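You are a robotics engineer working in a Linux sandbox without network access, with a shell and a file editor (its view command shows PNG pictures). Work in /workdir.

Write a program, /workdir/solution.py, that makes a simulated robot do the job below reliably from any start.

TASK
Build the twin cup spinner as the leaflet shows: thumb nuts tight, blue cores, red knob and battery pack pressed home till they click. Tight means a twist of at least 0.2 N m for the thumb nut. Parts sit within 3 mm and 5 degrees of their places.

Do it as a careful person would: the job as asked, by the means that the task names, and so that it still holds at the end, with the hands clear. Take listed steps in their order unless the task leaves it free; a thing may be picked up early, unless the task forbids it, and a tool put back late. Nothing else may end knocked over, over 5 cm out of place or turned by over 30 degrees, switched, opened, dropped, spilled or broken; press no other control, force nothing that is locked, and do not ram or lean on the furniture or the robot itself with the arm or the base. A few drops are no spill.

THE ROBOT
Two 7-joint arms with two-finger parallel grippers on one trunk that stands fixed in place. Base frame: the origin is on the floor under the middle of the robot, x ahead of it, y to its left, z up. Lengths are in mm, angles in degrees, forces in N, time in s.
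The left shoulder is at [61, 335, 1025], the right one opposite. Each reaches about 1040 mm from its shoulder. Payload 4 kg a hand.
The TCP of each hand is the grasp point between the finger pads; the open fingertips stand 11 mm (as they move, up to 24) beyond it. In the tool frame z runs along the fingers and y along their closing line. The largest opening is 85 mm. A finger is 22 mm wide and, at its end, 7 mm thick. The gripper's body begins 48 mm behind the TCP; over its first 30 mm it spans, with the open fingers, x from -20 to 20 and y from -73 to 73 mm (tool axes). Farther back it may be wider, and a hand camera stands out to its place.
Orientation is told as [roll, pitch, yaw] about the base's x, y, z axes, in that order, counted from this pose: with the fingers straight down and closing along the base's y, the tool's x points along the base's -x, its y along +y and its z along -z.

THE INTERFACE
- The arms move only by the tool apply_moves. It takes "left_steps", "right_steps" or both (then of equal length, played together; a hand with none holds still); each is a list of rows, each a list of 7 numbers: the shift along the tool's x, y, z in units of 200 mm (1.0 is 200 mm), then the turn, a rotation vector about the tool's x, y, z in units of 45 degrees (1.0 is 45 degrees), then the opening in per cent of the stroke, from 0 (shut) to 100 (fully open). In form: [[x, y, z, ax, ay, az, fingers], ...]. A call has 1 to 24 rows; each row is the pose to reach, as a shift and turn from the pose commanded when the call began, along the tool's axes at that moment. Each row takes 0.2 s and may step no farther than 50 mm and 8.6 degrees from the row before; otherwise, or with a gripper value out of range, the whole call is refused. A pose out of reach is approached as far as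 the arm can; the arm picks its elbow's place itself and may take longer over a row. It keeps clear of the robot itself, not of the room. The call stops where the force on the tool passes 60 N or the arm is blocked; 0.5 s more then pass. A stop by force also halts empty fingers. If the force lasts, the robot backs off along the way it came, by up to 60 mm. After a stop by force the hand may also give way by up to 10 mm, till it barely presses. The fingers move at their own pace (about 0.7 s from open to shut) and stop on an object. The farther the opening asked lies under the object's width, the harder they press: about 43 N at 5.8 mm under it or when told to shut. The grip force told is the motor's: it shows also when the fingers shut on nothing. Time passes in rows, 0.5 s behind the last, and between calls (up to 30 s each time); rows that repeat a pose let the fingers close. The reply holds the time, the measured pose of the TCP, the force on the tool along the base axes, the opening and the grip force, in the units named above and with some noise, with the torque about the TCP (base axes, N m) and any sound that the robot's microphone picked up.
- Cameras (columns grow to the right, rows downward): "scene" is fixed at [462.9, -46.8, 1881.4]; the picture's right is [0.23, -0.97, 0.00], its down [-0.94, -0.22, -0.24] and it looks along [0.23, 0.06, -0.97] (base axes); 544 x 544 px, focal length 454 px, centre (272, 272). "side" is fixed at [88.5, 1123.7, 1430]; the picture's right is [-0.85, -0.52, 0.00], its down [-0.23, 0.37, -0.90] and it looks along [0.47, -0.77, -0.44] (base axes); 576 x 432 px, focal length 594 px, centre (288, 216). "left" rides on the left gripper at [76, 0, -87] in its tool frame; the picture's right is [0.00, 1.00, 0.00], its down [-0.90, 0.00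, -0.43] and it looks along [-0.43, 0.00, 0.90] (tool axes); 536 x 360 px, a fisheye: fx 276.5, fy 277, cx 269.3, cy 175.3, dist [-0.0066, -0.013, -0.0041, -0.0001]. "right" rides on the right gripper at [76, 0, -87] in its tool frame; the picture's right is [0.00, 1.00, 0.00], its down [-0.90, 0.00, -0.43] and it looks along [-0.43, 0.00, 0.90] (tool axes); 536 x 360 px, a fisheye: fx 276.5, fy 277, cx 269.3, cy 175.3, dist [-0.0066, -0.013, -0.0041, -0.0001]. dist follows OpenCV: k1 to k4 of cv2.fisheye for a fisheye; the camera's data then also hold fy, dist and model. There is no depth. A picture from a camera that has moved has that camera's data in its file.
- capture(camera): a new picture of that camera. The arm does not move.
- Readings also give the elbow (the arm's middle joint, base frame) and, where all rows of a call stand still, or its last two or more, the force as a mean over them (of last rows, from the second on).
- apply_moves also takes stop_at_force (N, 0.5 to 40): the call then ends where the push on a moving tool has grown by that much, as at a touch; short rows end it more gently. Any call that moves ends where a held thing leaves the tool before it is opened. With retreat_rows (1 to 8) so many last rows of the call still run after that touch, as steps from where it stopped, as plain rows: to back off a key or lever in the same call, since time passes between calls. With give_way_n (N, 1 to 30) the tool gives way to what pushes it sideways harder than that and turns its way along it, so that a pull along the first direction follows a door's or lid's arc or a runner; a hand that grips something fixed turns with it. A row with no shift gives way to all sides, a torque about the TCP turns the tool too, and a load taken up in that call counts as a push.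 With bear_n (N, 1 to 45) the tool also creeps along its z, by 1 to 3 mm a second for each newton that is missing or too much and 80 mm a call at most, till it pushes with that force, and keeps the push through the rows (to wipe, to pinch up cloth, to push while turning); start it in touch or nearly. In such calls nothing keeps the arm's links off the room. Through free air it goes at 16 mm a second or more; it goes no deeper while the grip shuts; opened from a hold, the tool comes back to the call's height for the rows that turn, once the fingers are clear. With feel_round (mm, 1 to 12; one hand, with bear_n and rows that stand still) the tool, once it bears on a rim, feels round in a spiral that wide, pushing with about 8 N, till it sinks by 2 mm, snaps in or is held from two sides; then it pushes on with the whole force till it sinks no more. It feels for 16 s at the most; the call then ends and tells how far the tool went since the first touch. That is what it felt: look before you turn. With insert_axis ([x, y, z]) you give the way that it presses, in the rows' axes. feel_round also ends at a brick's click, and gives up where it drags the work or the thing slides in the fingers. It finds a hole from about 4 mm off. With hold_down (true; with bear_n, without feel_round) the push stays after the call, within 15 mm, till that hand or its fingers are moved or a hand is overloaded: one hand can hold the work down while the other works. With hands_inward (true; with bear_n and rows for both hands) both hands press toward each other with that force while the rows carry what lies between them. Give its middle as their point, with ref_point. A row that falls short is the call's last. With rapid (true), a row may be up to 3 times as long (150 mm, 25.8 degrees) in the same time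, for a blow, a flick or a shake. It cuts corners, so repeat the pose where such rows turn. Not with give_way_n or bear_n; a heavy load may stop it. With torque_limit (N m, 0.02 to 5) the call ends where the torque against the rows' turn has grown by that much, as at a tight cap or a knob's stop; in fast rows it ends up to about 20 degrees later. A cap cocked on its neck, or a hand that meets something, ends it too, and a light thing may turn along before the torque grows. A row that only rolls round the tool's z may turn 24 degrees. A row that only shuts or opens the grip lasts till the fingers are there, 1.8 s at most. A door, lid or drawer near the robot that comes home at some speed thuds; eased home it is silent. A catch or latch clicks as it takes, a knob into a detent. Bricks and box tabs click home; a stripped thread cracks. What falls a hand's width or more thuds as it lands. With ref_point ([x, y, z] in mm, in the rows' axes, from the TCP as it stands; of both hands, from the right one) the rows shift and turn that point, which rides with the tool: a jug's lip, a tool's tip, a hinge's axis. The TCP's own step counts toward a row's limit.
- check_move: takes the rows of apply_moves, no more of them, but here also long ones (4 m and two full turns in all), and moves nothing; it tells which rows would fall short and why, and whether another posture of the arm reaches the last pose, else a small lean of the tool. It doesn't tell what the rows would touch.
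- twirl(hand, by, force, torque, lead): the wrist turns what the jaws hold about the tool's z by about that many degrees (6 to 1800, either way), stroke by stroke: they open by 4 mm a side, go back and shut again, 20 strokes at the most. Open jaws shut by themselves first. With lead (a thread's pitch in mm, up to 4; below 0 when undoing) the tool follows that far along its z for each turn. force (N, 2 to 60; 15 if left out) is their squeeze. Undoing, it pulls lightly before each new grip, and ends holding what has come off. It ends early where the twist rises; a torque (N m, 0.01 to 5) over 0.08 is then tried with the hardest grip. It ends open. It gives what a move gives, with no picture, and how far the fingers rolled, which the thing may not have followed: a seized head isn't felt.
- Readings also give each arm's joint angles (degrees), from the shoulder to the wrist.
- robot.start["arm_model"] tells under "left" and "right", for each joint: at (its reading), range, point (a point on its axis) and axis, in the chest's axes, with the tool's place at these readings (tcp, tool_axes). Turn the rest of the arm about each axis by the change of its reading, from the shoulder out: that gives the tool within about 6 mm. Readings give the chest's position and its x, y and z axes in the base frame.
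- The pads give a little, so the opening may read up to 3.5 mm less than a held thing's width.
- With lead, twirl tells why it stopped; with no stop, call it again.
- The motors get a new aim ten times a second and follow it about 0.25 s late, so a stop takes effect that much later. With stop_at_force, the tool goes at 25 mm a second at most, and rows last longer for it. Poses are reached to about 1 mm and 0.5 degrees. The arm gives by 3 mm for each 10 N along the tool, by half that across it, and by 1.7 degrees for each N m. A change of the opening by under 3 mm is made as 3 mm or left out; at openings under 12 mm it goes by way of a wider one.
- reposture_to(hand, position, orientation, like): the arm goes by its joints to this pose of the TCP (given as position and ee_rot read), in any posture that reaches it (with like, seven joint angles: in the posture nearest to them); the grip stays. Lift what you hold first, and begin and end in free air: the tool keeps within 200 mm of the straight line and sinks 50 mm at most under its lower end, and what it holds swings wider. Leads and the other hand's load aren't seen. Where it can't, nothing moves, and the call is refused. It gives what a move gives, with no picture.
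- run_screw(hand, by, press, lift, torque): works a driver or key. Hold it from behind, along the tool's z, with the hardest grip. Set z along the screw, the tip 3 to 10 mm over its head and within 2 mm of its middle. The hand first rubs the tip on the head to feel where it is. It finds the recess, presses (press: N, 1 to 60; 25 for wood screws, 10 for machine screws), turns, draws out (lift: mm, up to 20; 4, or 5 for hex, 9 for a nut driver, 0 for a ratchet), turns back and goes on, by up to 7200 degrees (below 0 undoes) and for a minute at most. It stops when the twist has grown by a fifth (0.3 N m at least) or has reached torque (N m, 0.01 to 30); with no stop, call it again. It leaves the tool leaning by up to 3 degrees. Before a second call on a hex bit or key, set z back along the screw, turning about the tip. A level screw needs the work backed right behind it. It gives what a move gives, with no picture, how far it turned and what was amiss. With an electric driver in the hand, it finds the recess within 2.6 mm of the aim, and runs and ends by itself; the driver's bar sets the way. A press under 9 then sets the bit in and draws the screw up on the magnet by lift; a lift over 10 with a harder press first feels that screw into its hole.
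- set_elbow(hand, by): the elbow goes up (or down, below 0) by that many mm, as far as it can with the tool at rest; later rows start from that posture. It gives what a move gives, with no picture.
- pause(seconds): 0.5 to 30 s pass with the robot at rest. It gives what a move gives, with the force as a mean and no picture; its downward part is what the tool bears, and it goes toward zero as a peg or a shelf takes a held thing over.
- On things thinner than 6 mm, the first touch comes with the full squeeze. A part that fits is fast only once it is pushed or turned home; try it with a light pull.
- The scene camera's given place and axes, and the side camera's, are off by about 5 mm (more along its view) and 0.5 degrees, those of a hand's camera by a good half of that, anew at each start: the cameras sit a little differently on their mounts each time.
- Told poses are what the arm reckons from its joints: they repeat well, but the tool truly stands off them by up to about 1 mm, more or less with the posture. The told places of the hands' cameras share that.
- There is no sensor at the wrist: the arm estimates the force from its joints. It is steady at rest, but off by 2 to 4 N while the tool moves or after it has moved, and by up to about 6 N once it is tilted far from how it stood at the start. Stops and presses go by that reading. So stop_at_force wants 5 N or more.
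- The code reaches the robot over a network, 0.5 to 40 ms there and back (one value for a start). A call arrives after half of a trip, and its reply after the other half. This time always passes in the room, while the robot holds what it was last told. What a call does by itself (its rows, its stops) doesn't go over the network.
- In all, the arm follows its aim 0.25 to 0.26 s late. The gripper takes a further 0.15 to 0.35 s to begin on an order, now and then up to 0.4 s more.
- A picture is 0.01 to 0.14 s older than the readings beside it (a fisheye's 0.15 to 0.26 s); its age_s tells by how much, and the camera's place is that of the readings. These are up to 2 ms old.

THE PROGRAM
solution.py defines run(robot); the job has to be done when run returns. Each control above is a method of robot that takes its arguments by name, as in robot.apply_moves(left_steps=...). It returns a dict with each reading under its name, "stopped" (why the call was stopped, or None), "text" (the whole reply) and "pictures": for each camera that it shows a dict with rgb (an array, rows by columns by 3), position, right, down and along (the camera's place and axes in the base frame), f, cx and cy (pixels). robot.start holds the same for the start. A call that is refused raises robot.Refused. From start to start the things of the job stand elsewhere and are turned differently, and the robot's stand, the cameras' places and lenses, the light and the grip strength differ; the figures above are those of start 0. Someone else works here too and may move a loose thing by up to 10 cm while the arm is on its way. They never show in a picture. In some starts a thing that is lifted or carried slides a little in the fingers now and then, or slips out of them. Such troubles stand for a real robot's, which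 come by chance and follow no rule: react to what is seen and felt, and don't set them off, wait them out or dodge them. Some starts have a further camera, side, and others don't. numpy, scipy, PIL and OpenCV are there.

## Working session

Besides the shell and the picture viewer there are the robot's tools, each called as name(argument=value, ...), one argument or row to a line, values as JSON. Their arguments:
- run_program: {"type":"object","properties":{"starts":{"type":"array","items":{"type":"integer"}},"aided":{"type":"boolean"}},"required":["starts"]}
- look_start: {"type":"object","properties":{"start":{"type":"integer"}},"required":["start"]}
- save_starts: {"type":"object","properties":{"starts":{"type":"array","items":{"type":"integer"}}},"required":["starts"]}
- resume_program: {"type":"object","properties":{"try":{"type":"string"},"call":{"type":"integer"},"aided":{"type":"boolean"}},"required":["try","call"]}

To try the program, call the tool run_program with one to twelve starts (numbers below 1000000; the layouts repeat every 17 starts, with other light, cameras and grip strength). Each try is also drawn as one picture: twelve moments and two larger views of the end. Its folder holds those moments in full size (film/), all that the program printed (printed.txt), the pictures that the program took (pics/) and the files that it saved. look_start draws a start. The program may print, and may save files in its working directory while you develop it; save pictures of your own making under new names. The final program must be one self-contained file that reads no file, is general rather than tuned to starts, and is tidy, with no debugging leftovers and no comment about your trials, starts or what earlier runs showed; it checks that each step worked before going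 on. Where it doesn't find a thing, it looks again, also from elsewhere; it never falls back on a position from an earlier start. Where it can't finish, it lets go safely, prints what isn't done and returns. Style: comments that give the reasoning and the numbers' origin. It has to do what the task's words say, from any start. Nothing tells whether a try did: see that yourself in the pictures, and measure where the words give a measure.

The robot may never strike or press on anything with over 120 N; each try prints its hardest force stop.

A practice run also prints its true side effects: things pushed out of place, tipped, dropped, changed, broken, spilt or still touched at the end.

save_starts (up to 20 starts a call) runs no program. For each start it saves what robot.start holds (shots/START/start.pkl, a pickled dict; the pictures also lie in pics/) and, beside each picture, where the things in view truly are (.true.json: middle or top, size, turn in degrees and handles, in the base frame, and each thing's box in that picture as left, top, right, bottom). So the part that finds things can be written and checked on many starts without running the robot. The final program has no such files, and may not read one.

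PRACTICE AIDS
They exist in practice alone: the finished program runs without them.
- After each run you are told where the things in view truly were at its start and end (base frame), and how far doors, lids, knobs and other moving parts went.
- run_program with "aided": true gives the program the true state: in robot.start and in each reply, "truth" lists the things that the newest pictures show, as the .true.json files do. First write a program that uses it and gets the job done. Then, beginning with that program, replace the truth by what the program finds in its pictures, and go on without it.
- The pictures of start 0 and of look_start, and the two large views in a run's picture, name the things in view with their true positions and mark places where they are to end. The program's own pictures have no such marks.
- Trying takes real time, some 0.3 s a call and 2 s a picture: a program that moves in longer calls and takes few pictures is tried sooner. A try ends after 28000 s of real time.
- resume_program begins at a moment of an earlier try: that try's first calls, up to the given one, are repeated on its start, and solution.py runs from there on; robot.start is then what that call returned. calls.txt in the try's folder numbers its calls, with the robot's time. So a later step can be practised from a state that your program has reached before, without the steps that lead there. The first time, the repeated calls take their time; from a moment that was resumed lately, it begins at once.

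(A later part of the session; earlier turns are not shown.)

```bash
cd /workdir && cat src/d_finding.py
```

```text
# ---------------------------------------------------------------- finding parts

WORK_DEPTH = 910.0  # Beyond this x no hand gets down to the table; the leaflet stands there.
CHANCE = np.random.default_rng(0)
UPRIGHT, ON_BACK, ON_FRONT, ON_LEFT, ON_RIGHT, UPSIDE_DOWN = (
    turn(v) for v in (0 * X, -90 * Y, 90 * Y, -90 * X, 90 * X, 180 * X))


class Look:
    """What tells a kind of part: its colours, the ways it can lie (the usual one first), how high the tray's
    cradles hold it, a mark that shows which way round it is, and the turns that leave its outline much the same."""

    def __init__(self, colours, count, rests, cradle=0.0, mark=None, flips=()):
        self.colours, self.count, self.rests, self.cradle, self.mark = colours.split(), count, rests, cradle, mark
        self.flips = [pose(pivot, turn(vector)) @ pose(np.negative(pivot)) for pivot, vector in flips]


# Large parts of clear colour come first: once found, they explain pixels that could pass for the others.
LOOKS = {
    "core": Look("blue", 2, [UPRIGHT, ON_BACK, ON_FRONT], 15.5, flips=[((-30, 0, 0), 180 * Z)]),
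    "pan": Look("pink", 2, [UPRIGHT, UPSIDE_DOWN, ON_LEFT]),
    "guard": Look("purple", 1, [UPRIGHT, ON_BACK]),
    "block": Look("teal", 2, [UPRIGHT, ON_BACK]),
    "motor": Look("teal", 1, [UPRIGHT, ON_FRONT, ON_LEFT, ON_RIGHT], 0, ("gold", blocks(([-54, -15, 37], [-43, 15, 67]))),
                  [((0, 0, 0), angle * Z) for angle in (90, 180, 270)]),
    "arbor": Look("white", 2, [UPRIGHT], 11.5, ("gold", blocks(([79, -11, -11], [87, 11, 11]))), [((0, 0, 0), 180 * Z)]),
    "gear": Look("gold", 2, [UPRIGHT, ON_BACK, ON_FRONT], 16.2, flips=[((5, 0, 0), 180 * Z)]),
    "bar": Look("black", 2, [UPRIGHT, ON_BACK], 10.0),
    "battery": Look("black grey orange", 1, [UPRIGHT, ON_BACK, ON_LEFT, UPSIDE_DOWN], 0,
                    ("orange", blocks(([15, -24, 30], [16.5, 24, 40]), ([-16.5, -24, 30], [-15, 24, 40]))),
                    [((0, 0, 19.8), vector) for vector in (180 * X, 90 * Y, -90 * Y)]),
    "knob": Look("red", 1, [UPRIGHT, ON_BACK]),
    "nut": Look("gold", 4, [UPRIGHT, ON_BACK, UPSIDE_DOWN]),
}


class Rays:
    """Sample rays through the pixels of a colour (worth more than 0) and through those around them (less)."""

    def __init__(self, kind, views, known, near, reach, count=900):
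        look, rows = LOOKS[kind], []
        front = next(body.place[0] for body in known if body.kind == "table")
        # Parts lie on or near the trays, which are 260 mm wide.
        sides = [body.place[1] + reach for body in known if body.kind == "tray" for reach in (-260, 260)]
        solid = [body for body in known if body.kind in LOOKS or body.kind in ("plate", "base")]
        for view in views:
            own = view.coloured(*look.colours)
            mark = view.coloured(look.mark[0]) if look.mark else np.zeros_like(own)
            # The pixels of another part may lie in front of this one, so they count less than bare ground.
            bare = view.coloured("table", "wood")
            close = cv2.dilate(own.astype(np.uint8), np.ones((19, 19))) > 0
            step = 1 if kind in ("nut", "knob") else 2
            row, column = np.array(np.nonzero(close[::step, ::step])) * step
            pixels = np.stack([column, row], 1)
            ends = view.on_level(pixels, TABLE_TOP - 10)
            rays = unit(ends - view.place)
            keep = view.inside(pixels) & (rays[:, 2] < -0.45) & (ends[:, 0] < WORK_DEPTH + 60)
            keep &= (view.on_level(pixels, TABLE_TOP)[:, 0] > front) & (ends[:, 1] > min(sides)) & (ends[:, 1] < max(sides))
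            keep &= np.linalg.norm(np.cross(rays, near - view.place), axis=1) < reach
            keep[keep] = ~view.covered(ends[keep], solid, 1.5)
            if view.hand is not None:
                keep[keep] = ~view.covered(ends[keep], [view.hand], 2.5)
            worth = np.where(own, 1.0, np.where(bare, -1.0, -0.4))[row, column]
            rows.append(np.column_stack([np.tile(view.place, (len(ends), 1)), ends, worth, mark[row, column]])[keep])
        rows = np.vstack(rows)
        marks = rows[rows[:, 7] > 0]
        self.marks = marks[CHANCE.permutation(len(marks))[:80]]
        self.mark_worth = 3.0 * len(marks) / max(len(self.marks), 1)
        # Rays of the colour itself are the rarer ones and tell more, so up to half of the sample goes to them.
        parts = [part.copy() for part in (rows[rows[:, 6] > 0], rows[rows[:, 6] <= 0])]
        for part in parts:
            part[:, 6] *= max(len(part) / (count // 2), 1)
        self.rows = np.vstack([part[CHANCE.permutation(len(part))[:count // 2]] for part in parts])
        self.kind = kind

    def score(self, axes, places, stride=1):
        def hits(shape, rows, grow=0.0):
            eyes, ends = (np.matmul(rows[None, :, k:k + 3] - places[:, None], axes).reshape(-1, 3) for k in (0, 3))
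            return shape.hides(eyes, ends, grow).reshape(len(places), -1)

        # The colour has to end where the part does: what spills over its outline belongs to something larger.
        rows = self.rows[::stride]
        inner, own = hits(SHAPES[self.kind], rows), rows[:, 6] > 0
        spill = hits(SHAPES[self.kind], rows[own], 6.0) & ~inner[:, own]
        total = (inner @ rows[:, 6] - 0.5 * spill @ rows[own, 6]) * stride
        if len(self.marks):
            total += hits(LOOKS[self.kind].mark[1], self.marks).sum(1) * self.mark_worth
        return total


def guesses(rays, near, reach, rests, loose):
    """The poses that cover most of a part's colour, best first, by random trials and their refinement.

    A part that is not loose stands level; a loose one may also lean on something.
    """
    kind = rays.kind
    model = Body(kind, SHAPES[kind], np.eye(4))
    seeds = rays.rows[rays.rows[:, 6] > 0]
    if len(seeds) < 20:
        return []
    count, lines, brood = 500 + 300 * len(rests), 8, 16
    rest = np.array(rests)[CHANCE.integers(len(rests), size=count)]
    axes = turn(np.outer(CHANCE.uniform(0, 360, count), Z)) @ rest
    floors = [0.0, TRAY_THICKNESS, TRAY_THICKNESS + LOOKS[kind].cradle]
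    heights = TABLE_TOP + CHANCE.choice(floors, count) + np.abs(rest[:, 2]) @ (model.high - model.middle)
    seeds = seeds[CHANCE.integers(len(seeds), size=count)]
    centres = seeds[:, :3] + (seeds[:, 3:6] - seeds[:, :3]) * ((heights - seeds[:, 2]) / (seeds[:, 5] - seeds[:, 2]))[:, None]

    def rated(axes, centres, stride=1):
        far = (np.linalg.norm((centres - near)[:, :2], axis=1) > reach) | (centres[:, 0] > WORK_DEPTH)
        return rays.score(axes, centres - axes @ model.middle, stride) - 1e6 * far

    # No spot gets more than half of the lines of search, lest one patch of colour take them all.
    scores, best = rated(axes, centres, 3), []
    for n in np.argsort(-scores):
        if len(best) < lines and sum(length(centres[n] - centres[k]) < 1.5 * model.radius for k in best) < lines // 2:
            best.append(n)
    best = (best * lines)[:lines]
    axes, centres = axes[best], centres[best]
    for size in np.geomspace(0.3 * model.radius + 2, 0.7, 12):
        wobble = CHANCE.normal(size=(lines, brood, 6)) * size * CHANCE.choice([0.15, 1], (lines, brood, 6))
        wobble[:, 0] = 0
        wobble *= [1, 1, 0.3, 0.7 * loose, 0.7 * loose, 1]
        new_axes = turn(np.degrees(wobble[..., 3:].reshape(-1, 3)) / model.radius) @ np.repeat(axes, brood, 0)
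        new_centres = (centres[:, None] + wobble[..., :3]).reshape(-1, 3)
        scores = rated(new_axes, new_centres)
        best = scores.reshape(lines, brood).argmax(1) + brood * np.arange(lines)
        axes, centres, scores = new_axes[best], new_centres[best], scores[best]
    return [(scores[n], model.at(pose(centres[n] - axes[n] @ model.middle, axes[n])))
            for n in np.argsort(-scores) if scores[n] > 0]


def edge_hits(body, views, others):
    return np.concatenate([Outline(view, body, others, 1.5).hits() for view in views])


def joint_support(bodies, views, others):
    """How well the views bear bodies out: the share of their visible edges that they show."""
    hits = np.concatenate([edge_hits(body, views, others) for body in bodies])
    return hits.sum() / (len(hits) + 8)


def support(body, views, others):
    return joint_support([body], views, others)


def colour_share(view, part, others):
    """How much of what the view should show of a part, its rim aside, is of the part's colour."""
    pixels = np.mgrid[:view.size[0]:3, :view.size[1]:3].reshape(2, -1).T
    pixels = pixels[view.inside(pixels)]
    points = view.place + view.rays(pixels) * length(part.centre - view.place)
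    keep = view.covered(2 * points - view.place, [part], -1.5)
    keep[keep] = ~view.covered(points[keep], [view.hand] + [body for body in others if body is not part])
    return view.coloured(*LOOKS[part.kind].colours)[pixels[keep, 1], pixels[keep, 0]].sum() / (keep.sum() + 1)


def shows(view, part, others):
    """Whether a close view bears a part out: by its edges or, where teeth or shade spoil those, by its colour too."""
    proof = support(part, [view], others)
    return proof > 0.48 or proof > 0.28 and colour_share(view, part, others) > 0.6


def evidence(body, views, others, par=0.45):
    """Ranks poses of one part: an edge that shows counts for a pose, one that fails to counts against it."""
    return (edge_hits(body, views, others) - par).sum()


def refine(bodies, views, others, sigma, spans=(), reaches=(3, 2, 1.5)):
    """Fits bodies that move as one to the views, first by a search over each of the spans.

    Shifts and turns are about the first body's centre, in level axes with x along its longest side.
    """
    first = bodies[0]
    frame = pose(first.centre, yaw=bearing(first.frame[:3, (first.high - first.low).argmax()]))
    freedom = Freedom(sigma, bodies, [frame] * len(bodies))
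    pairs = [(view, body) for view in views for body in bodies]
    for span in spans:
        search(pairs, freedom, span, others + bodies)
    fit(pairs, [freedom], others + bodies, reaches)


def levelled(body):
    """The body with its steepest axis set upright."""
    axes = body.frame[:3, :3]
    axis = np.abs(axes[2]).argmax()
    up = axes[:, axis] * np.sign(axes[2, axis])
    level = turn(unit(np.cross(up, Z)) * angle_between(up, Z)) @ axes
    return body.at(pose(body.centre - level @ body.middle, level))


def ground(points, known):
    """The height of the table, tray or plate under each point."""
    height = np.full(len(points), TABLE_TOP)
    for body in known:
        if body.kind in ("tray", "plate"):
            local = carry(inverse(body.frame), points)
            height[(np.abs(local[:, :2]) < body.high[:2]).all(1)] = body.place[2]
    return height


def lowered(body, known):
    """The body moved up or down till it just touches the ground."""
    skin = body.skin
    return body.at(shifted(body.frame, Z * (ground(skin, known) - skin[:, 2]).max()))


def ways_to_lie(body, known):
    """The poses near the body's in which it can be at rest: level, on its cradle, or leaning on a board's edge."""
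    level = lowered(levelled(body), known)
    ways = [level]
    if LOOKS[body.kind].cradle:
        ways.append(level.at(shifted(level.frame, Z * LOOKS[body.kind].cradle)))
    for board in (b for b in known if b.kind in ("tray", "plate")):
        local = carry(inverse(board.frame), body.centre)[:2]
        beyond = np.abs(local) - board.high[:2]
        if -3 < beyond.max() < body.radius:
            outward = board.frame[:3, beyond.argmax()] * np.sign(local[beyond.argmax()])
            for angle in (8, 16, 28, 42):
                axes = turn(np.cross(Z, outward) * angle) @ level.frame[:3, :3]
                ways.append(lowered(body.at(pose(body.centre - axes @ body.middle, axes)), known))
    return ways


def slid(body, views, known):
    """A long part moved along itself to where most of its cross edges show; its long edges fit anywhere."""
    axis, shifts = body.frame[:3, (body.high - body.low).argmax()], spread(-70, 70, 0.7)
    score = np.zeros(len(shifts))
    for view in views:
        outline = Outline(view, body, known, 1)
        if len(outline.points):
            slope = view.slope(outline.world(), outline.normals)
            cross = np.abs(unit(slope) @ axis) > 0.4
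            pixels = view.project(outline.world()[cross, None] + shifts[:, None] * axis)
            step = 0.7 * outline.normals[cross, None]
            if cross.any():
                one, other = view.read(view.channels, pixels + step), view.read(view.channels, pixels - step)
                change = np.linalg.norm(one - other, axis=2) / (25 + (one + other)[..., 0] / 2)
                score += (change / (change + 0.15) * view.inside(pixels)).sum(0)
    return body.at(shifted(body.frame, axis * shifts[score.argmax()]))


def settle(body, views, known):
    """A loose part fitted in the best of the ways that it can lie, or freely if none of them will do."""
    slide = [5 + body.radius / 10, 0, 0, 0, 0, 0]
    options = []
    for way in ways_to_lie(body, known):
        lean = 0 if np.abs(way.frame[2, :3]).max() > 0.9999 else 4
        refine([way], views, known, [8, 8, 0.3, lean, lean, 5], [[6, 6, 0, 0, 0, min(200 / body.radius, 4)], slide])
        if body.kind in ("arbor", "bar"):
            way = slid(way, views, known)
            refine([way], views, known, [2, 2, 0.3, lean, lean, 1])
        # A fit with more freedom always matches a little better, so it has to win by a margin.
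        options.append((evidence(way, views, known, 0.48 if lean else 0.45), way))
    best = max(options, key=lambda pair: pair[0])
    if support(best[1], views, known) < 0.6:
        free = body.at(body.frame)
        refine([free], views, known, [5, 5, 4, 8, 8, 5], [slide], (4, 3, 2, 1.5))
        best = max(best, (evidence(free, views, known, 0.6), free), key=lambda pair: pair[0])
    return best[1]


def find(kind, views, known, near=(700, 0, TABLE_TOP), reach=700, anyhow=False):
    """The likeliest part of a kind that the known bodies don't account for; None if the views show none."""
    look, near = LOOKS[kind], np.array(near, float)
    rests = look.rests if anyhow or kind == "battery" else [UPRIGHT]
    loose = anyhow or kind in ("nut", "knob", "battery", "motor", "pan")
    decoys = []
    for attempt in range(4):
        rays = Rays(kind, views, known + decoys, near, reach + length(np.ptp(SHAPES[kind].corners, axis=0)) / 2)
        options, found, tried = guesses(rays, near, reach, rests, loose), [], []
        for score, guess in options:
            if len(tried) < 3 and score > 0.4 * options[0][0] and not any(alike(guess, other) for other in tried):
                best_views = facing(views, guess, known)
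                body = settle(guess, best_views, known)
                tried += [guess]
                if not any(alike(body, other) for _, other in found):
                    for way in [body] + [settle(body.at(body.frame @ flip), best_views, known) for flip in look.flips]:
                        # True parts show over 0.6 of their edges, and mere patches of their colour under 0.45.
                        if support(way, best_views, known) > 0.5:
                            colour = max(rays.score(way.frame[None, :3, :3], way.place[None])[0], 0)
                            found.append((evidence(way, best_views, known) * colour, way))
        if found or not tried:
            return max(found, key=lambda pair: pair[0])[1] if found else None
        # The first miss may be bad luck in the trials; after that, what was tried is set aside.
        decoys += tried if attempt else []
    return None


def facing(views, body, others=(), most=3):
    """The few views that show a body best: near, not at the picture's rim, and not hidden."""
    points = body.skin[::len(body.shape.skin) // 30 + 1]
    solid = [other for other in others if other is not body and other.kind in LOOKS]

    def worth(view):
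        toward = body.centre - view.place
        seen = view.inside(view.project(points))
        seen[seen] = ~view.covered(points[seen], solid + [view.hand])
        return seen.mean() / length(toward) * np.clip(unit(toward) @ view.frame[:3, 2] - 0.4, 0.0, 0.5)

    worths = np.array([worth(view) for view in views])
    return [views[n] for n in np.argsort(-worths)[:most] if worths[n] >= 0.3 * worths.max()]


def alike(body, other):
    """Whether two poses of a kind fill about the same space in the same way."""
    apart = turn_vector(inverse(body.frame) @ other.frame)
    if body.kind in ROUND:
        apart = angle_between(body.frame[:3, ROUND[body.kind]], other.frame[:3, ROUND[body.kind]])
    elif body.kind in TWOFOLD:
        apart = min(length(apart), length(turn_vector(inverse(body.frame) @ other.frame @ pose(yaw=180))))
    return length(apart) < 12 and length(body.centre - other.centre) < 8


def find_table(views):
    """The table as a body, its origin on the front edge: there the top's colour gives way to the floor's."""
    xs = spread(400, 580, 2)
    grid = np.stack(np.meshgrid(xs, spread(-500, 500, 10), [TABLE_TOP]), -1)[:, :, 0]
    votes = np.zeros(len(xs))
    for view in views:
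        pixels = view.project(grid)
        seen = view.inside(pixels)
        if view.hand is not None:
            seen &= ~view.covered(grid.reshape(-1, 3), [view.hand], 3).reshape(seen.shape)
        light = view.read(view.channels, pixels)[..., 0] * view.read(np.float32(view.coloured("table")), pixels)
        votes[3:-3] += ((light[:, 6:] - light[:, :-6]) * (seen[:, 6:] & seen[:, :-6])).sum(0)
    return Body("table", blocks(([0, -900, -40], [700, 900, 0])), pose([xs[votes.argmax()], 0, TABLE_TOP]))


def find_boards(kind, count, views, table):
    """Plates or trays: in a plan of the table, the rectangles that are most of their colour inside and least outside."""
    colour, top = ("white", PLATE_THICKNESS) if kind == "plate" else ("wood", TRAY_THICKNESS)
    cell, steps = 4.0, np.arange(-190, 191)
    grid = np.stack(np.meshgrid(700 + cell * steps, cell * steps, [TABLE_TOP + top]), -1)[:, :, 0]
    within = (grid[..., 0] > table.place[0]) & (grid[..., 0] < WORK_DEPTH + 40) & (np.abs(grid[..., 1]) < 650)
    votes, looks = np.zeros((2, *within.shape), np.float32)
    for view in views:
        pixels = view.project(grid)
        seen = within & view.inside(pixels) & (unit(grid - view.place)[..., 2] < -0.6)
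        if view.hand is not None:
            seen[seen] = ~view.covered(grid[seen], [view.hand], 3)
        other = view.coloured("table", "wood" if kind == "plate" else "table")
        votes += seen * view.read(np.float32(view.coloured(colour)) - other, pixels)
        looks += seen
    plan, boards = votes / (looks + np.float32(0.5)), []
    size = np.rint(SHAPES[kind].corners.max(0)[:2] / cell).astype(int) * 2 + 1
    for _ in range(count):
        options = []
        for yaw in np.arange(-90, 90, 1.5):
            warp = cv2.getRotationMatrix2D((190, 190), yaw, 1)
            turned = cv2.warpAffine(plan, warp, plan.shape)
            inner, outer = (cv2.boxFilter(turned, -1, tuple(size + rim), normalize=False) for rim in (0, 8))
            _, score, _, spot = cv2.minMaxLoc(2 * inner - outer)
            options.append((score, yaw, *(cv2.invertAffineTransform(warp) @ [*spot, 1] - 190) * cell))
        _, yaw, x, y = max(options)
        boards.append(Body(kind, SHAPES[kind], pose([700 + x, y, TABLE_TOP + top], yaw=yaw)))
        plan[(np.abs(carry(inverse(boards[-1].frame), grid)[..., :2]) < boards[-1].high[:2]).all(-1)] = -0.5
        refine(boards[-1:], views, [], [5, 5, 0, 0, 0, 2], [[5, 5, 0, 0, 0, 1.5]])
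    return boards


def find_work(work, views, table):
    """Moves the plate and all on it to where the views show them.

    The plate's outline fits either way round; what stands on it tells which.
    """
    plate, options = find_boards("plate", 1, views, table)[0], []
    for frame in (plate.frame, plate.frame @ pose(yaw=180), work[0].frame):
        trial = [body.at(frame @ inverse(work[0].frame) @ body.frame) for body in work]
        near = facing(views, trial[0], most=6)
        refine(trial, near, [], [5, 5, 0, 0, 0, 3], [[4, 4, 0, 0, 0, 1.5]])
        options.append((joint_support(trial[1:], near, trial), trial))
    proof, best = max(options, key=lambda pair: pair[0])
    if proof < 0.4:
        raise Trouble("the base is not to be seen")
    for body, moved in zip(work, best):
        body.frame = moved.frame
    return work


def find_clutter(views, known):
    """Points of the table that hold something else than parts of the job, or that no view shows to be bare."""
    grid = np.stack(np.meshgrid(spread(480, 960, 8), spread(-640, 640, 8), [TABLE_TOP + 1]), -1).reshape(-1, 3)
    grid = grid[ground(grid, known) == TABLE_TOP]
    solid = [body for body in known if body.kind not in ("table", "wall")]
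    bare, looks = np.zeros((2, len(grid)))
    for view in views:
        pixels = view.project(grid)
        seen = view.inside(pixels) & (unit(grid - view.place)[:, 2] < -0.5)
        seen[seen] = ~view.covered(grid[seen], solid + [view.hand], 2)
        bare += seen * view.read(np.float32(view.coloured("table")), pixels[None])[0]
        looks += seen
    # Deep shadow along a board's edge is no clutter.
    edge = np.any([ground(grid + 14 * way, known) > TABLE_TOP for way in (X, -X, Y, -Y)], axis=0)
    return grid[(bare < 0.4 * looks + 0.1) & ~edge]


def seat_on_pads(views):
    """A first fit of a hand camera's place on its mount, by where the open pads show."""
    mount = Freedom([2.5, 2.5, 2.5, 0.3, 0.3, 0.3], views, [view.frame for view in views])
    pairs = [(view, Body("fingers", pad_edges(WIDEST), view.hand.frame)) for view in views]
    search(pairs, mount, [7, 7, 6, 0, 0, 0], [])
    fit(pairs, [mount], [])


def calibrate(cameras, groups, known):
    """Fits each hand camera's seat on its mount, with the hand's own pads and groups of bodies on the table.

    The pads fix the camera's place in the tool, and the things seen from several places fix its axes.
    """
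    pairs, freedoms = [], []
    for views in cameras:
        mount = Freedom([2.5, 2.5, 2.5, 0.3, 0.3, 0.3], views, [view.frame for view in views])
        errors = [inverse(view.told) @ view.frame for view in views]
        mount.total = np.concatenate([errors[0][:3, 3], turn_vector(errors[0])])
        freedoms.append(mount)
        for view in views:
            # The arm's own error moves hand and camera together, differently in each posture.
            pads = Body("fingers", pad_edges(WIDEST), view.hand.frame)
            freedoms.append(Freedom([0.6, 0.6, 0.6, 0.1, 0.1, 0.12], [view, pads], [pads.frame] * 2))
            pairs += [(view, body) for body in [pads] + sum(groups, [])]
    for group in groups:
        freedoms.append(Freedom([5, 5, 0, 0, 0, 3], group, [pose(group[0].centre)] * len(group)))
    fit(pairs, freedoms, known, (5, 4, 3, 2, 2, 1.5))
    mounts = [pose(f.total[:3], turn(f.total[3:])) for f in freedoms if f.sigma[0] == 2.5]
    return mounts
```

```bash
cd /workdir && cat src/e_arms.py src/f_grips.py
```

```text
# ---------------------------------------------------------------- the arms

UPPER_ARM, FOREARM, HAND = 420.8, 314.4, 309.0  # from robot.start["arm_model"]
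LONGEST_REACH = 718.0  # Shoulder to wrist; the stretched arm measures 735, but follows badly near that.
FINGERS_DOWN = np.diag([1.0, -1.0, -1.0])  # with the camera on the far side, where the wrist's roll is centred
FAST, BRISK = 45.0, 14.0  # mm a row: above everything, and down among the parts
TURN_PER_ROW = 7.8


def tool_axes(roll, lean=(0, 0, 0)):
    """The tool's axes with its camera at the bearing roll, then leant by a level turn vector."""
    return turn(lean) @ turn(Z * roll) @ FINGERS_DOWN


def lean_and_roll(frame):
    lean = unit(np.cross(-Z, frame[:3, 2])) * angle_between(-Z, frame[:3, 2])
    return lean, bearing(turn(-lean) @ frame[:3, 0])


def backed(frames, by):
    """Tool poses drawn back along their fingers."""
    return frames @ pose(-by * Z)


class Arm:
    """One arm: its readings, its reach, its camera and what it holds."""

    def __init__(self, robot, name):
        self.robot, self.name = robot, name
        self.side = 1 if name == "left" else -1
        self.shoulder = np.add(robot.start["chest position"], [61, 335 * self.side, 0.3])
        self.mount, self.cast = np.eye(4), np.zeros(2)
        self.opening = WIDEST
        self.load, self.load_pose, self.load_origin = None, None, None
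        self.heard_click = False
        self.read(robot.start)

    def read(self, reply):
        axes = Rotation.from_euler("xyz", reply[self.name + "_ee_rot"], degrees=True).as_matrix()
        self.frame = pose(reply[self.name + "_position"], axes @ np.diag([-1.0, 1.0, -1.0]))
        self.width = float(np.clip(reply[self.name + "_gripper_width"], 0, WIDEST))
        self.force = np.array(reply[self.name + "_wrist_force"])
        self.reply = reply
        self.heard_click |= "click" in reply["text"]
        if self.load:
            self.load.frame = self.frame @ self.load_pose
        return reply

    @property
    def place(self):
        return self.frame[:3, 3]

    def hand(self, whole=False):
        return Body("hand", hand_shape(round(self.width), whole), self.frame)

    def posture(self, frames):
        """For tool poses, with the elbow up: the wrist's distance from the shoulder, its bend and its roll."""
        x, z = frames[..., :3, 0], frames[..., :3, 2]
        span = frames[..., :3, 3] - HAND * z - self.shoulder
        far, along = np.linalg.norm(span, axis=-1, keepdims=True), unit(span)
        cosine = np.clip((far ** 2 + FOREARM ** 2 - UPPER_ARM ** 2) / (2 * far * FOREARM), -1, 1)
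        forearm = along * cosine - unit(Z - along * along[..., 2:]) * np.sqrt(1 - cosine ** 2)
        hinge = unit(np.cross(forearm, z))
        bend = np.degrees(np.arccos(np.clip((forearm * z).sum(-1), -1, 1)))
        return far[..., 0], bend, np.degrees(np.arctan2((x * hinge).sum(-1), (x * np.cross(z, hinge)).sum(-1)))

    def effort(self, frames, slack=0.0):
        """How awkward tool poses are, about 1 for each thing that is. Out of the joints' ranges it is infinite."""
        far, bend, roll = self.posture(frames)
        lean = np.degrees(np.arccos(np.clip(-frames[..., 2, 2], -1, 1)))
        fine = (far < LONGEST_REACH + slack) & (far > 330) & (bend > 18) & (bend < 110) & (np.abs(roll) < 150)
        cost = (lean / 30) ** 2 + (roll / 140) ** 4 + (np.maximum(far - 695, 0) / 25) ** 2
        return np.where(fine & (lean < 52), cost + (np.maximum(35 - bend, 0) / 12) ** 2, np.inf)

    def way(self, *stops, pace=FAST):
        """Rows from here through the stops. The wrist rolls the way round that keeps it off its end stops."""
        poses, start = [], self.frame
        for stop in stops:
            ends = []
            for frame in (start, stop):
                lean, roll = lean_and_roll(frame)
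                centred = bearing(frame[:3, 3] - HAND * frame[:3, 2] - self.shoulder) + self.posture(frame)[2]
                ends.append(np.concatenate([frame[:3, 3], lean, [centred + wrapped(roll - centred)]]))
            change = ends[1] - ends[0]
            count = int(max(length(change[:3]) / pace, length(change[3:]) / TURN_PER_ROW)) + 1
            # The arm cuts corners unless it is given a row's time to catch up.
            poses += poses[-1:] + [pose(at[:3], tool_axes(at[6], at[3:6]))
                                   for at in np.linspace(ends[0], ends[1], count + 1)[1:]]
            start = stop
        return poses

    def rows(self, poses):
        steps = [inverse(self.frame) @ frame for frame in poses]
        share = float(np.clip(100 * self.opening / WIDEST, 0, 100))
        return [[*(step[:3, 3] / 200).tolist(), *(turn_vector(step) / 45).tolist(), share] for step in steps]

    def move(self, *stops, pace=FAST, rest=0):
        poses = self.way(*stops, pace=pace)
        drive({self: poses + poses[-1:] * rest})

    def feel(self, poses, force):
        """Moves through the poses till the push has grown by the force; tells whether it has."""
        return any(play({self: poses[first:first + 24]}, stop_at_force=force) for first in range(0, len(poses), 24))

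    def grip(self, opening):
        self.opening = opening
        play({self: [self.frame]})

    def look(self):
        return View(self.robot.capture(camera=self.name)["pictures"][self.name], self.mount, self.hand(), self.cast)


def play(ways, **options):
    """One call with a list of poses for each arm. Tells why it was stopped, if it was."""
    robot = next(iter(ways)).robot
    reply = robot.apply_moves(**{arm.name + "_steps": arm.rows(poses) for arm, poses in ways.items()}, **options)
    for arm in ways:
        arm.read(reply)
    return reply["stopped"]


def drive(ways):
    """Plays each arm's list of poses, all at once; an arm that is through first waits at its end."""
    count = max(len(poses) for poses in ways.values())
    for first in range(0, count, 24):
        parts = {arm: (poses + poses[-1:] * count)[first:min(first + 24, count)] for arm, poses in ways.items()}
        stopped = play(parts)
        if stopped:
            raise Trouble(f"a move was stopped: {stopped}")
        for arm, poses in parts.items():
            miss = inverse(arm.frame) @ poses[-1]
            if length(miss[:3, 3]) > 5 or length(turn_vector(miss)) > 3:
                raise Trouble(f"the {arm.name} arm fell short of a pose")


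# ---------------------------------------------------------------- choosing a grip

# Where a part can be pinched: a point midway between the pads, the closing line (None: any line across the part's
# round axis), the width there, how far the fingertips go past the point, and a cost for being second best.
PINCHES = {
    "pan": [((0, 0, 13), Y, 55.6, 6, 0), ((49, 0, 13), X, 2.5, 6, 2.5), ((-49, 0, 13), X, 2.5, 6, 2.5),
            ((0, 26.5, 13), unit(Y - 0.057 * Z), 2.5, 6, 2), ((0, -26.5, 13), unit(Y + 0.057 * Z), 2.5, 6, 2)],
    "block": [((0, 0, 45), X, 13.8, 9, 0)],
    "arbor": [((13.5, 0, 0), None, 15.8, 6, 0), ((-42, 0, 0), None, 15.8, 6, 0.3)],
    "bar": [((0, 0, 3.85), X, 13.9, 6, 0)],
    "nut": [((0, 0, 9), None, 25.3, 5.5, 0)],
    "gear": [((8.5, 0, 0), None, 62.5, 6, 0), ((22.5, 0, 0), None, 25.9, 6, 0.5)],
    "core": [((-28, 0, 0), None, 55.9, 7, 0)],
    "battery": [((0, 0, 21), Y, 47.6, 6, 0), ((0, 0, 21), X, 31.8, 6, 0.2), ((0, 0, 20), Z, 39.6, 5, 1)],
    "motor": [((0, 0, 56), Y, 41.6, 8, 0), ((0, 0, 65), X, 41.6, 7, 1.5)],
    "knob": [((0, 0, 8), None, 24.6, 5, 0)],
    "guard": [((0, 0, 97.5), X, 13.4, 6, 0)],
    "stud": [((0, 0, STUD_TOP - 14), None, 5.8, 9, 0), ((0, 0, STUD_TOP - 6), None, 5.8, 5, 2)],
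}
STANDOFF = 35.0  # The fingers come in along their length from this far back.


@functools.lru_cache(maxsize=None)
def grips(kind):
    """Every way to hold a kind of part: the tool's poses in the part's axes, the widths and the costs."""
    frames, widths, costs = [], [], []
    for centre, closing, width, past, cost in PINCHES[kind]:
        if closing is None:
            axis = np.eye(3)[ROUND[kind]]
            lines, step = [turn(axis * angle) @ np.roll(axis, 1) for angle in range(0, 360, 10)], 10
        else:
            axis, lines, step = unit(np.cross(closing, np.roll(np.rint(closing), 1))), [closing, -closing], 5
        for line in lines:
            for along in turn(np.outer(range(0, 360, step), line)) @ axis:
                axes = np.stack([np.cross(line, along), line, along], 1)
                for shallower in (0, 2, 4):
                    frames.append(pose(centre + along * (past - shallower - tip_reach(width)), axes))
                    widths.append(width)
                    costs.append(cost + 0.3 * shallower)
    return np.array(frames), np.array(widths), np.array(costs)


def twins(kind, frame):
    """The poses in which a part is the same as in this one."""
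    if kind in ROUND:
        return [frame @ pose(axes=turn(np.eye(3)[ROUND[kind]] * angle)) for angle in range(0, 360, 10)]
    return [frame, frame @ pose(yaw=180)] if kind in TWOFOLD else [frame]


def lowest(body):
    return body.corners[:, 2].min()


def highest(body):
    return body.corners[:, 2].max()


class Room:
    """Tells how much room the hand has among some bodies."""

    PLENTY = 7.0

    def __init__(self, bodies):
        self.bodies, self.memory = bodies, {}
        self.cloud = np.vstack([np.zeros((0, 3))] + [body.skin for body in bodies
                                                     if body.kind not in ("table", "wall", "tray", "plate")])

    def around(self, frame, opening):
        key = (np.rint(frame * 50).astype(int).tobytes(), round(opening))
        if key not in self.memory:
            # The hand's corners find flat faces, and the bodies' skins find edges and pins.
            hand = Body("hand", hand_shape(round(opening), True), frame)
            corners = hand.corners
            self.memory[key] = min([hand.gap(self.cloud, self.PLENTY)]
                                   + [body.gap(corners, self.PLENTY) for body in self.bodies])
        return self.memory[key]

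    def opening(self, frames, width, gaps):
        """The cost for lack of room at these poses, and the opening that shares the room best with the part."""
        best = (-np.inf, 0)
        for gap in gaps:
            opening = float(np.clip(width + 2 * gap, 13, WIDEST))
            room = min(self.around(frame, opening) for frame in frames)
            best = max(best, (min(room, gap, self.around(frames[0], width)), opening))
            if room >= gap or room < -4:
                break
        return (max(gaps[0] - best[0], 0) / 4) ** 2 + 1 / best[0] if best[0] > 0.7 else np.inf, best[1]


class Plan:
    """How a part gets to a goal: by which arm and grip, with what openings to take it and to let it go."""

    def __init__(self, cost, arm, grip, width, goal, take_opening, release_opening):
        self.cost, self.arm, self.grip, self.width, self.goal = cost, arm, grip, width, goal
        self.take_opening, self.release_opening = take_opening, release_opening


def plan_carry(part, goals, arms, others, ceiling, lead_in=np.zeros(3), most_lean=52, camera_side=np.zeros(3)):
    """The cheapest way to take a part and set it at one of the goals; None if there is none.

    The part comes to its goal from lead_in away, with the tool leaning by most_lean at the most and,
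    if it can be, with the camera toward camera_side.
    """
    frames, widths, costs = grips(part.kind)
    keep = (part.frame @ frames)[:, 2, 2] < -0.6
    frames, widths, costs = frames[keep], widths[keep], costs[keep]
    goals = np.array(goals)
    takes, sets = part.frame @ frames, goals[:, None] @ frames
    rises = [pose(Z * (ceiling - lowest(part))), pose(lead_in * [1, 1, 0] + Z * (ceiling - lowest(part.at(goals[0]))))]
    totals = []
    for arm in arms:
        total = costs + arm.effort(takes) + 1.5 * arm.effort(sets) - sets[..., :3, 0] @ camera_side
        total += np.abs(arm.posture(takes)[2] - arm.posture(sets)[2]) / 200
        total += np.abs(arm.posture(takes)[2] - arm.posture(arm.frame)[2]) / 300
        fine = np.isfinite(arm.effort(rises[0] @ takes, 7) + arm.effort(rises[1] @ sets, 7))
        totals.append(np.where(fine & (-sets[..., 2, 2] >= np.cos(np.radians(most_lean))), total, np.inf))
    totals, room, itself, best = np.array(totals), Room(others), Room([part]), None
    for index in np.argsort(totals, axis=None):
        arm, goal, n = np.unravel_index(index, totals.shape)
        cost = totals[arm, goal, n]
        if cost >= (best.cost if best else np.inf) or len(room.memory) > 1500:
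            break
        cramped, take_opening = room.opening([takes[n], backed(takes[n], STANDOFF)], widths[n], (7, 5, 3.5, 2.5))
        if cost + cramped >= (best.cost if best else np.inf) or itself.around(takes[n], take_opening) < 0.7:
            continue
        cost += cramped
        cramped, release_opening = room.opening([sets[goal, n], shifted(sets[goal, n], lead_in)], widths[n], (4, 2.5))
        if cost + cramped < (best.cost if best else np.inf):
            best = Plan(cost + cramped, arms[arm], frames[n], widths[n], goals[goal], take_opening, release_opening)
    return best
```

```bash
cd /workdir && cat src/g_bench.py src/h_base.py
```

```text
# ---------------------------------------------------------------- the bench: what lies where, and getting about

# The hand camera is set at 25 degrees to the fingers, so with this lean it looks straight down.
LOOKING_DOWN = tool_axes(0, -25 * Y)
SURVEY = {"left": (450, 270, 90), "right": (-400, -225, -50)}


class Bench:
    """The arms and all that is known to lie on the table."""

    def __init__(self, robot):
        self.robot = robot
        self.arms = self.left, self.right = Arm(robot, "left"), Arm(robot, "right")
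        self.scenery, self.loose = [], []
        self.work = []  # the plate, its fittings and the parts fitted so far
        self.clutter = np.zeros((0, 3))
        self.calibrated = False

    @property
    def known(self):
        return self.scenery + self.work + self.loose

    def others(self, *parts):
        return [body for body in self.known if body not in parts]

    @property
    def base(self):
        return self.work[0].frame

    def set_base(self, frame):
        """Sets the work flat on the table at the frame's place and bearing."""
        change = pose([*frame[:2, 3], TABLE_TOP + PLATE_THICKNESS], yaw=bearing(frame[:3, 0])) @ inverse(self.base)
        for body in self.work:
            body.frame = change @ body.frame

    def ceiling(self):
        """The height above which the way is free: 14 mm over the guard, the tallest part, or whatever is taller."""
        held = [arm.load for arm in self.arms]
        return 14 + max([TABLE_TOP + 113] + [highest(body) for body in self.work + self.loose if body not in held])

    def raised(self, arm, frame):
        """The tool pose, lifted as far as it takes to bring the hand and its load above the ceiling."""
        low = lowest(Body("hand", hand_shape(round(min(arm.width, arm.opening)), True), frame))
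        if arm.load:
            low = min(low, lowest(arm.load.at(frame @ arm.load_pose)))
        return shifted(frame, Z * max(self.ceiling() - low, 0))

    def rise(self, arm):
        if self.raised(arm, arm.frame)[2, 3] > arm.place[2] + 2:
            arm.move(self.raised(arm, arm.frame), pace=25)

    def travel(self, arm, goal, beside=False):
        """Goes to the ceiling over the goal. The other arm makes way first, unless this one is to work beside it."""
        other = self.left if arm is self.right else self.right
        if not (beside or other.load):
            self.park(other)
        self.rise(arm)
        poses = [self.raised(arm, frame) for frame in arm.way(self.raised(arm, goal))]
        drive({arm: poses + poses[-1:]})

    def park(self, arm):
        spot = pose([470, 370 * arm.side, 960], FINGERS_DOWN)
        if length(arm.place - spot[:3, 3]) > 30:
            self.travel(arm, spot, beside=True)

    def take_posture(self):
        """Elbows up, which keeps them off the walls, and wrists in the middle of their roll."""
        for arm in self.arms:
            arm.read(self.robot.reposture_to(hand=arm.name, position=[470, 370 * arm.side, 960],
                                             orientation=[0, 0, 179.9], like=[0, 20, 0, 90, 0, 70, 0]))

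    def picture_table(self, offset):
        """Views of the whole table from both hands, a list for each, with the colour casts taken out."""
        cameras = []
        for arm in self.arms:
            arm.opening, sideways, views = WIDEST, SURVEY[arm.name], []
            for x, y in [(710, y) for y in sideways] + [(560, y) for y in sideways[::-1]]:
                self.travel(arm, pose(np.add([x, y, 920], offset), LOOKING_DOWN))
                views.append(arm.look())
            arm.cast = np.median(np.vstack([view.table_hues() for view in views]), axis=0) - TABLE_TINT
            for view in views:
                view.cast = arm.cast
            cameras.append(views)
        return cameras

    def survey(self, wanted, offset=(0, 0, 0), anyhow=False):
        """Finds the table, the trays, the base and the wanted kinds of part; with anyhow, however they lie."""
        cameras = self.picture_table(offset)
        views = sum(cameras, [])
        for camera in () if self.calibrated else cameras:
            seat_on_pads(camera)
        table = find_table(views)
        trays = find_boards("tray", 2, views, table)
        self.work = find_work(self.work or [Body(kind, SHAPES[kind], np.eye(4)) for kind in ("plate", "base")], views, table)
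        mounts = calibrate(cameras, [self.work] + [[tray] for tray in trays], [table] + trays + self.work)
        if not self.calibrated:
            self.left.mount, self.right.mount = mounts
            self.calibrated = True
        # A wall may stand at the table's end, which is some 345 mm from a tray's middle.
        walls = [Body("wall", blocks(([0, 0, 0], [1200, 500 * side, 2000])),
                      pose([0, side * (max(side * tray.place[1] for tray in trays) + 335), 0])) for side in (-1, 1)]
        self.scenery = [table] + trays + walls + [self.moved_along(body, trays) for body in self.scenery if body.kind == "cradle"]
        self.loose = [part for part in self.loose if self.still_there(part, views)]
        for kind in LOOKS:
            for _ in range(wanted.count(kind) - sum(part.kind == kind for part in self.loose)):
                part = find(kind, views, self.known)
                if anyhow and (part is None or support(part, facing(views, part, self.known), self.known) < 0.7):
                    part = find(kind, views, self.known, anyhow=True) or part
                if part:
                    part.views = facing(views, part, self.known)
                    self.loose.append(part)
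                    self.note_cradle(part)
        self.clutter = find_clutter(views, self.known)

    def moved_along(self, cradle, trays):
        """The cradle, moved as its tray has been since the last survey."""
        old = min((body for body in self.scenery if body.kind == "tray"), key=lambda tray: length(tray.place - cradle.place))
        new = min(trays, key=lambda tray: length(tray.place - old.place))
        return cradle.at(nearest_twin("tray", new.frame, old.frame) @ inverse(old.frame) @ cradle.frame)

    def still_there(self, part, views):
        part.views = facing(views, part, self.known)
        lean = 0 if is_level(part) else 2
        refine([part], part.views, self.others(part), [2, 2, 0.3, lean, lean, 2])
        return support(part, part.views, self.known) > 0.62

    def note_cradle(self, part):
        above = lowest(part) - ground(part.centre[None], self.known)[0]
        if part.kind in CRADLES and abs(above - LOOKS[part.kind].cradle) < 3:
            self.scenery = [body for body in self.scenery if body.kind != "cradle" or body.gap(part.skin) > 1]
            self.scenery.append(Body("cradle", CRADLES[part.kind], part.frame))

    def review(self, part, views):
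        """Fits a loose part to fresh close views. Older ones help to tell how it lies."""
        others = self.others(part)
        seen = settle(part, views + part.views[:2], others) if len(views) == 1 else part.at(part.frame)
        lean = 0 if is_level(seen) else 2
        refine([seen], views, others, [4, 4, 0.3, lean, lean, 3], [[4, 4, 0, 0, 0, 1]])
        if not shows(views[-1], seen, others):
            raise Trouble(f"the {part.kind} is not where it was seen")
        part.frame = seen.frame

    def sight_work(self, view, plays=()):
        """Fits the work to a view; plays are the freedoms that some of its parts have on their own.

        The work's height and tilt are left a little free to take up the arm's own error in this posture.
        """
        self.set_base(self.base)
        whole = Freedom([5, 5, 0.8, 0.12, 0.12, 2], self.work, [self.base] * len(self.work))
        pairs = [(view, body) for body in self.work]
        search(pairs, whole, [5, 5, 0, 0, 0, 1.5], self.known)
        fit(pairs, [whole], self.known, (3, 2))
        for play in plays:
            search([(view, part) for part, _ in play.members], play, [2 * play.sigma[0], 0, 0, 0, 0, 0], self.known)
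        fit(pairs, [whole, *plays], self.known, (2, 1.5))
        if joint_support(self.work, [view], self.known) < 0.42:
            raise Trouble("the base is not where it was seen")

    def sight_load(self, arm, view):
        """Fits the held part to a view. It can slide and swing between the pads, and hardly move across them."""
        pads, others, options = arm.frame @ pose(Z * (tip_reach(arm.width) - 10)), self.others(arm.load), []
        # Mostly it is where it was taken; a slip has to show clearly before it is believed.
        for give, span, par in ((1, 0, 0.45), (4, 4, 0.55), (10, 12, 0.6)):
            part = arm.load.at(arm.load.frame)
            slip = Freedom([give, 0.3, give, 0.4, 1.3 * give, 0.5], [part], [pads])
            search([(view, part)], slip, [span, 0, span, 0, 1.3 * span, 0], others)
            fit([(view, part)], [slip], others)
            options.append((evidence(part, [view], others, par), part))
        part = max(options, key=lambda option: option[0])[1]
        if not shows(view, part, others):
            raise Trouble(f"the {part.kind} is not seen in the hand")
        arm.load.frame, arm.load_pose = part.frame, inverse(arm.frame) @ part.frame

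    def close_in(self, arm, goal):
        """The last stretch to a grip, slowly and ready to stop."""
        touched = arm.feel(arm.way(goal, pace=6), 10)
        if length(arm.place - goal[:3, 3]) > 3.5:
            raise Trouble("the fingers met something on their way in")
        if touched:
            arm.move(backed(arm.frame, 1.5))

    def take(self, part, plan, locate):
        """Takes hold of the part, which locate fits to fresh views on the way.

        Returns False if the part lies so much otherwise than thought that it needs a new plan.
        """
        arm, thought = plan.arm, part.at(part.frame)
        arm.opening = WIDEST
        self.travel(arm, backed(part.frame @ plan.grip, STANDOFF))
        views = [arm.look()]
        locate(part, views)
        part.frame = nearest_twin(part.kind, part.frame, thought.frame)
        if length(part.centre - thought.centre) > 5 or length(turn_vector(inverse(part.frame) @ thought.frame)) > 8:
            part.views = views + part.views[:1]
            return False
        arm.opening = plan.take_opening
        arm.move(backed(part.frame @ plan.grip, STANDOFF), pace=BRISK, rest=1)
        locate(part, views + [arm.look()])
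        self.close_in(arm, part.frame @ plan.grip)
        arm.grip(0)
        if not plan.width - 4 < arm.width < plan.width + 2:
            raise Trouble(f"the fingers closed on {arm.width:.0f} mm, which is not the {part.kind}")
        # The pads centre the part between them; along them it sits as the hand came to stand.
        short = carry(inverse(arm.frame), (part.frame @ plan.grip)[:3, 3]) * [1, 0, 1]
        arm.load, arm.load_pose, arm.load_origin = part, pose(short) @ inverse(plan.grip), part.frame
        return True

    def lift(self, arm):
        """Eases the load off what it lies on, so that neither is dragged along by a quick start."""
        arm.move(shifted(arm.frame, 15 * Z), pace=5)

    def let_go(self, arm, opening):
        """Opens the fingers a little and draws them out along their length."""
        arm.load = None
        arm.grip(opening)
        arm.move(backed(arm.frame, STANDOFF), pace=10)

    def set_down(self, arm, goal, opening):
        """Stands the held part down at goal, by touch."""
        part = arm.load
        self.travel(arm, goal @ inverse(arm.load_pose))
        self.sight_load(arm, arm.look())
        tool = nearest_twin(part.kind, goal, part.frame) @ inverse(arm.load_pose)
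        arm.move(shifted(tool, 25 * Z), pace=BRISK)
        arm.feel(arm.way(shifted(tool, 4 * Z), pace=6) + [shifted(tool, z * Z) for z in spread(-3, 3, 1)[::-1]], 6)
        self.let_go(arm, opening)
        part.frame, part.views = lowered(part, self.known).frame if LOOKS[part.kind].cradle == 0 else part.frame, []


def is_level(body):
    return np.abs(body.frame[2, :3]).max() > 0.9999


def nearest_twin(kind, frame, like):
    """Among the poses that a part can't tell from frame, the one turned least from like."""
    if kind in ROUND:
        old, new = like[:3, ROUND[kind]], frame[:3, ROUND[kind]]
        return pose(frame[:3, 3], turn(unit(np.cross(old, new)) * angle_between(old, new)) @ like[:3, :3])
    return min(twins(kind, frame), key=lambda twin: length(turn_vector(inverse(twin) @ like)))


# ---------------------------------------------------------------- drawing the base within reach

def surroundings(bench):
    return np.vstack([body.skin for body in bench.scenery + bench.loose if body.kind not in ("table", "wall")])


def home_of_base(bench):
    """Where both arms can stand upright over the work: at the table's edge, its motor end toward the right tray."""
    x, points = bench.scenery[0].place[0] + 102, surroundings(bench)
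    spots = [pose([x, y, TABLE_TOP + PLATE_THICKNESS], yaw=-90) for y in spread(-160, 200, 3)]
    return max(spots, key=lambda spot: bench.work[0].at(spot).gap(points, 20) - 0.05 * abs(spot[1, 3] - 15))


def base_path(bench, goal):
    """Poses from the base's place to goal. It slides, on a curve if need be, and is lifted only over what is in the way."""
    start, points = bench.base, surroundings(bench)
    shift, yaw = goal[:3, 3] - start[:3, 3], wrapped(bearing(goal[:3, 0]) - bearing(start[:3, 0]))
    shares = spread(0, 1, 1 / (3 + max(length(shift) / 8, abs(yaw) / 3)))
    shares = (shares + (1 - np.cos(np.pi * shares)) / 2) / 2
    least, options = min(3, *(bench.work[0].at(end).gap(points) - 0.5 for end in (start, goal))), []
    for lift, bow in itertools.product((0, 13, 28, 45), (0, 15, -15, 30, -30, 50, -50)):
        path = [pose(start[:3, 3] + shift * t + Y * bow * np.sin(np.pi * t) + Z * lift,
                     yaw=bearing(start[:3, 0]) + yaw * t) for t in shares]
        heights = spread(-lift, 0, 3)[:-1]
        path = [shifted(path[0], z * Z) for z in heights] + path + [shifted(path[-1], z * Z) for z in heights[::-1]]
        options.append((min(bench.work[0].at(frame).gap(points, 4) for frame in path), path))
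        if options[-1][0] >= least:
            break
    return max(options, key=lambda option: option[0])[1]


def plan_base_grips(bench, path):
    """A grip for each hand, on two studs across the base or on their nuts, that lasts along the path."""
    samples = np.array(path[::4] + path[-1:])
    room, options = Room(bench.known), {}
    for arm, x, y in itertools.product(bench.arms, BLOCK_X, (-STUD_Y, STUD_Y)):
        nuts = [body for body in bench.work if body.kind == "nut" and length(carry(bench.base, [x, y, BAR_TOP]) - body.place) < 9]
        frames, widths, costs = grips("nut" if nuts else "stud")
        frames = pose([x, y, BAR_TOP if nuts else 0]) @ frames
        keep = frames[:, 2, 2] < -0.7
        frames, costs = frames[keep], costs[keep] + arm.effort(samples[:, None] @ frames[keep]).max(0)
        for end in (path[0], path[-1]):
            costs += 0.2 * arm.effort(pose(70 * Z) @ end @ frames, 7)
        clear = Room([body for body in room.bodies if body not in nuts and body.kind != "base"])
        options[arm, x, y] = list(itertools.islice(
            ((costs[n], frames[n], widths[0]) for n in np.argsort(costs)[:150:3]
             if np.isfinite(costs[n]) and clear.around(bench.base @ frames[n], widths[0] + 20) > 1.5), 14))
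    pairs = [(left[0] + right[0], left, right)
             for x, y in itertools.product(BLOCK_X, (-STUD_Y, STUD_Y))
             for left in options[bench.left, x, y] for right in options[bench.right, sum(BLOCK_X) - x, -y]]
    for _, (_, left, left_width), (_, right, right_width) in sorted(pairs, key=lambda pair: pair[0]):
        apart = backed(samples @ left, HAND)[:, 1, 3] - backed(samples @ right, HAND)[:, 1, 3]
        hands = [Body("hand", hand_shape(45, True), frame) for frame in (left, right)]
        if apart.min() > 130 and hands[0].gap(hands[1].skin, 40) > 35:
            return {bench.left: (left, left_width), bench.right: (right, right_width)}
    return None


def bring_base(bench):
    """Slides the base to its home with both hands, in more than one go if the wrists can't follow all the way."""
    for _ in range(5):
        home = home_of_base(bench)
        off = inverse(home) @ bench.base
        if abs(off[0, 3]) < 12 and abs(off[1, 3]) < 7 and abs(bearing(off[:3, 0])) < 4:
            return
        whole = base_path(bench, home)
        for share in (1, 0.7, 0.45, 0.25):
            stop = whole[int(share * (len(whole) - 1))]
            path = whole if share == 1 else base_path(bench, shifted(stop, Z * (home[2, 3] - stop[2, 3])))
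            holds = plan_base_grips(bench, path)
            if holds:
                break
        else:
            raise Trouble("the hands can't get hold of the base")
        for arm, (grip, width) in holds.items():
            arm.opening = WIDEST
            bench.travel(arm, backed(bench.base @ grip, STANDOFF), beside=arm is bench.right)
            bench.sight_work(arm.look())
            arm.opening = width + 20
            arm.move(backed(bench.base @ grip, STANDOFF), pace=BRISK)
            bench.close_in(arm, bench.base @ grip)
        for arm in holds:
            arm.opening = 0
        drive({arm: [arm.frame] for arm in holds})
        if any(abs(arm.width + 1 - width) > 3.5 for arm, (_, width) in holds.items()):
            raise Trouble("a hand missed the base")
        drive({arm: [frame @ inverse(path[0]) @ arm.frame for frame in path] for arm in holds})
        bench.set_base(path[-1] @ inverse(path[0]) @ bench.base)
        for arm, (_, width) in holds.items():
            arm.opening = width + 20
        drive({arm: [arm.frame] for arm in holds})
        drive({arm: arm.way(backed(arm.frame, STANDOFF), pace=10) for arm in holds})
        for arm in holds:
            bench.rise(arm)
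            arm.opening = WIDEST
        bench.travel(bench.left, pose(home[:3, 3] + [-30, 0, 165], LOOKING_DOWN))
        bench.sight_work(bench.left.look())
    raise Trouble("the base won't come to its place")
```

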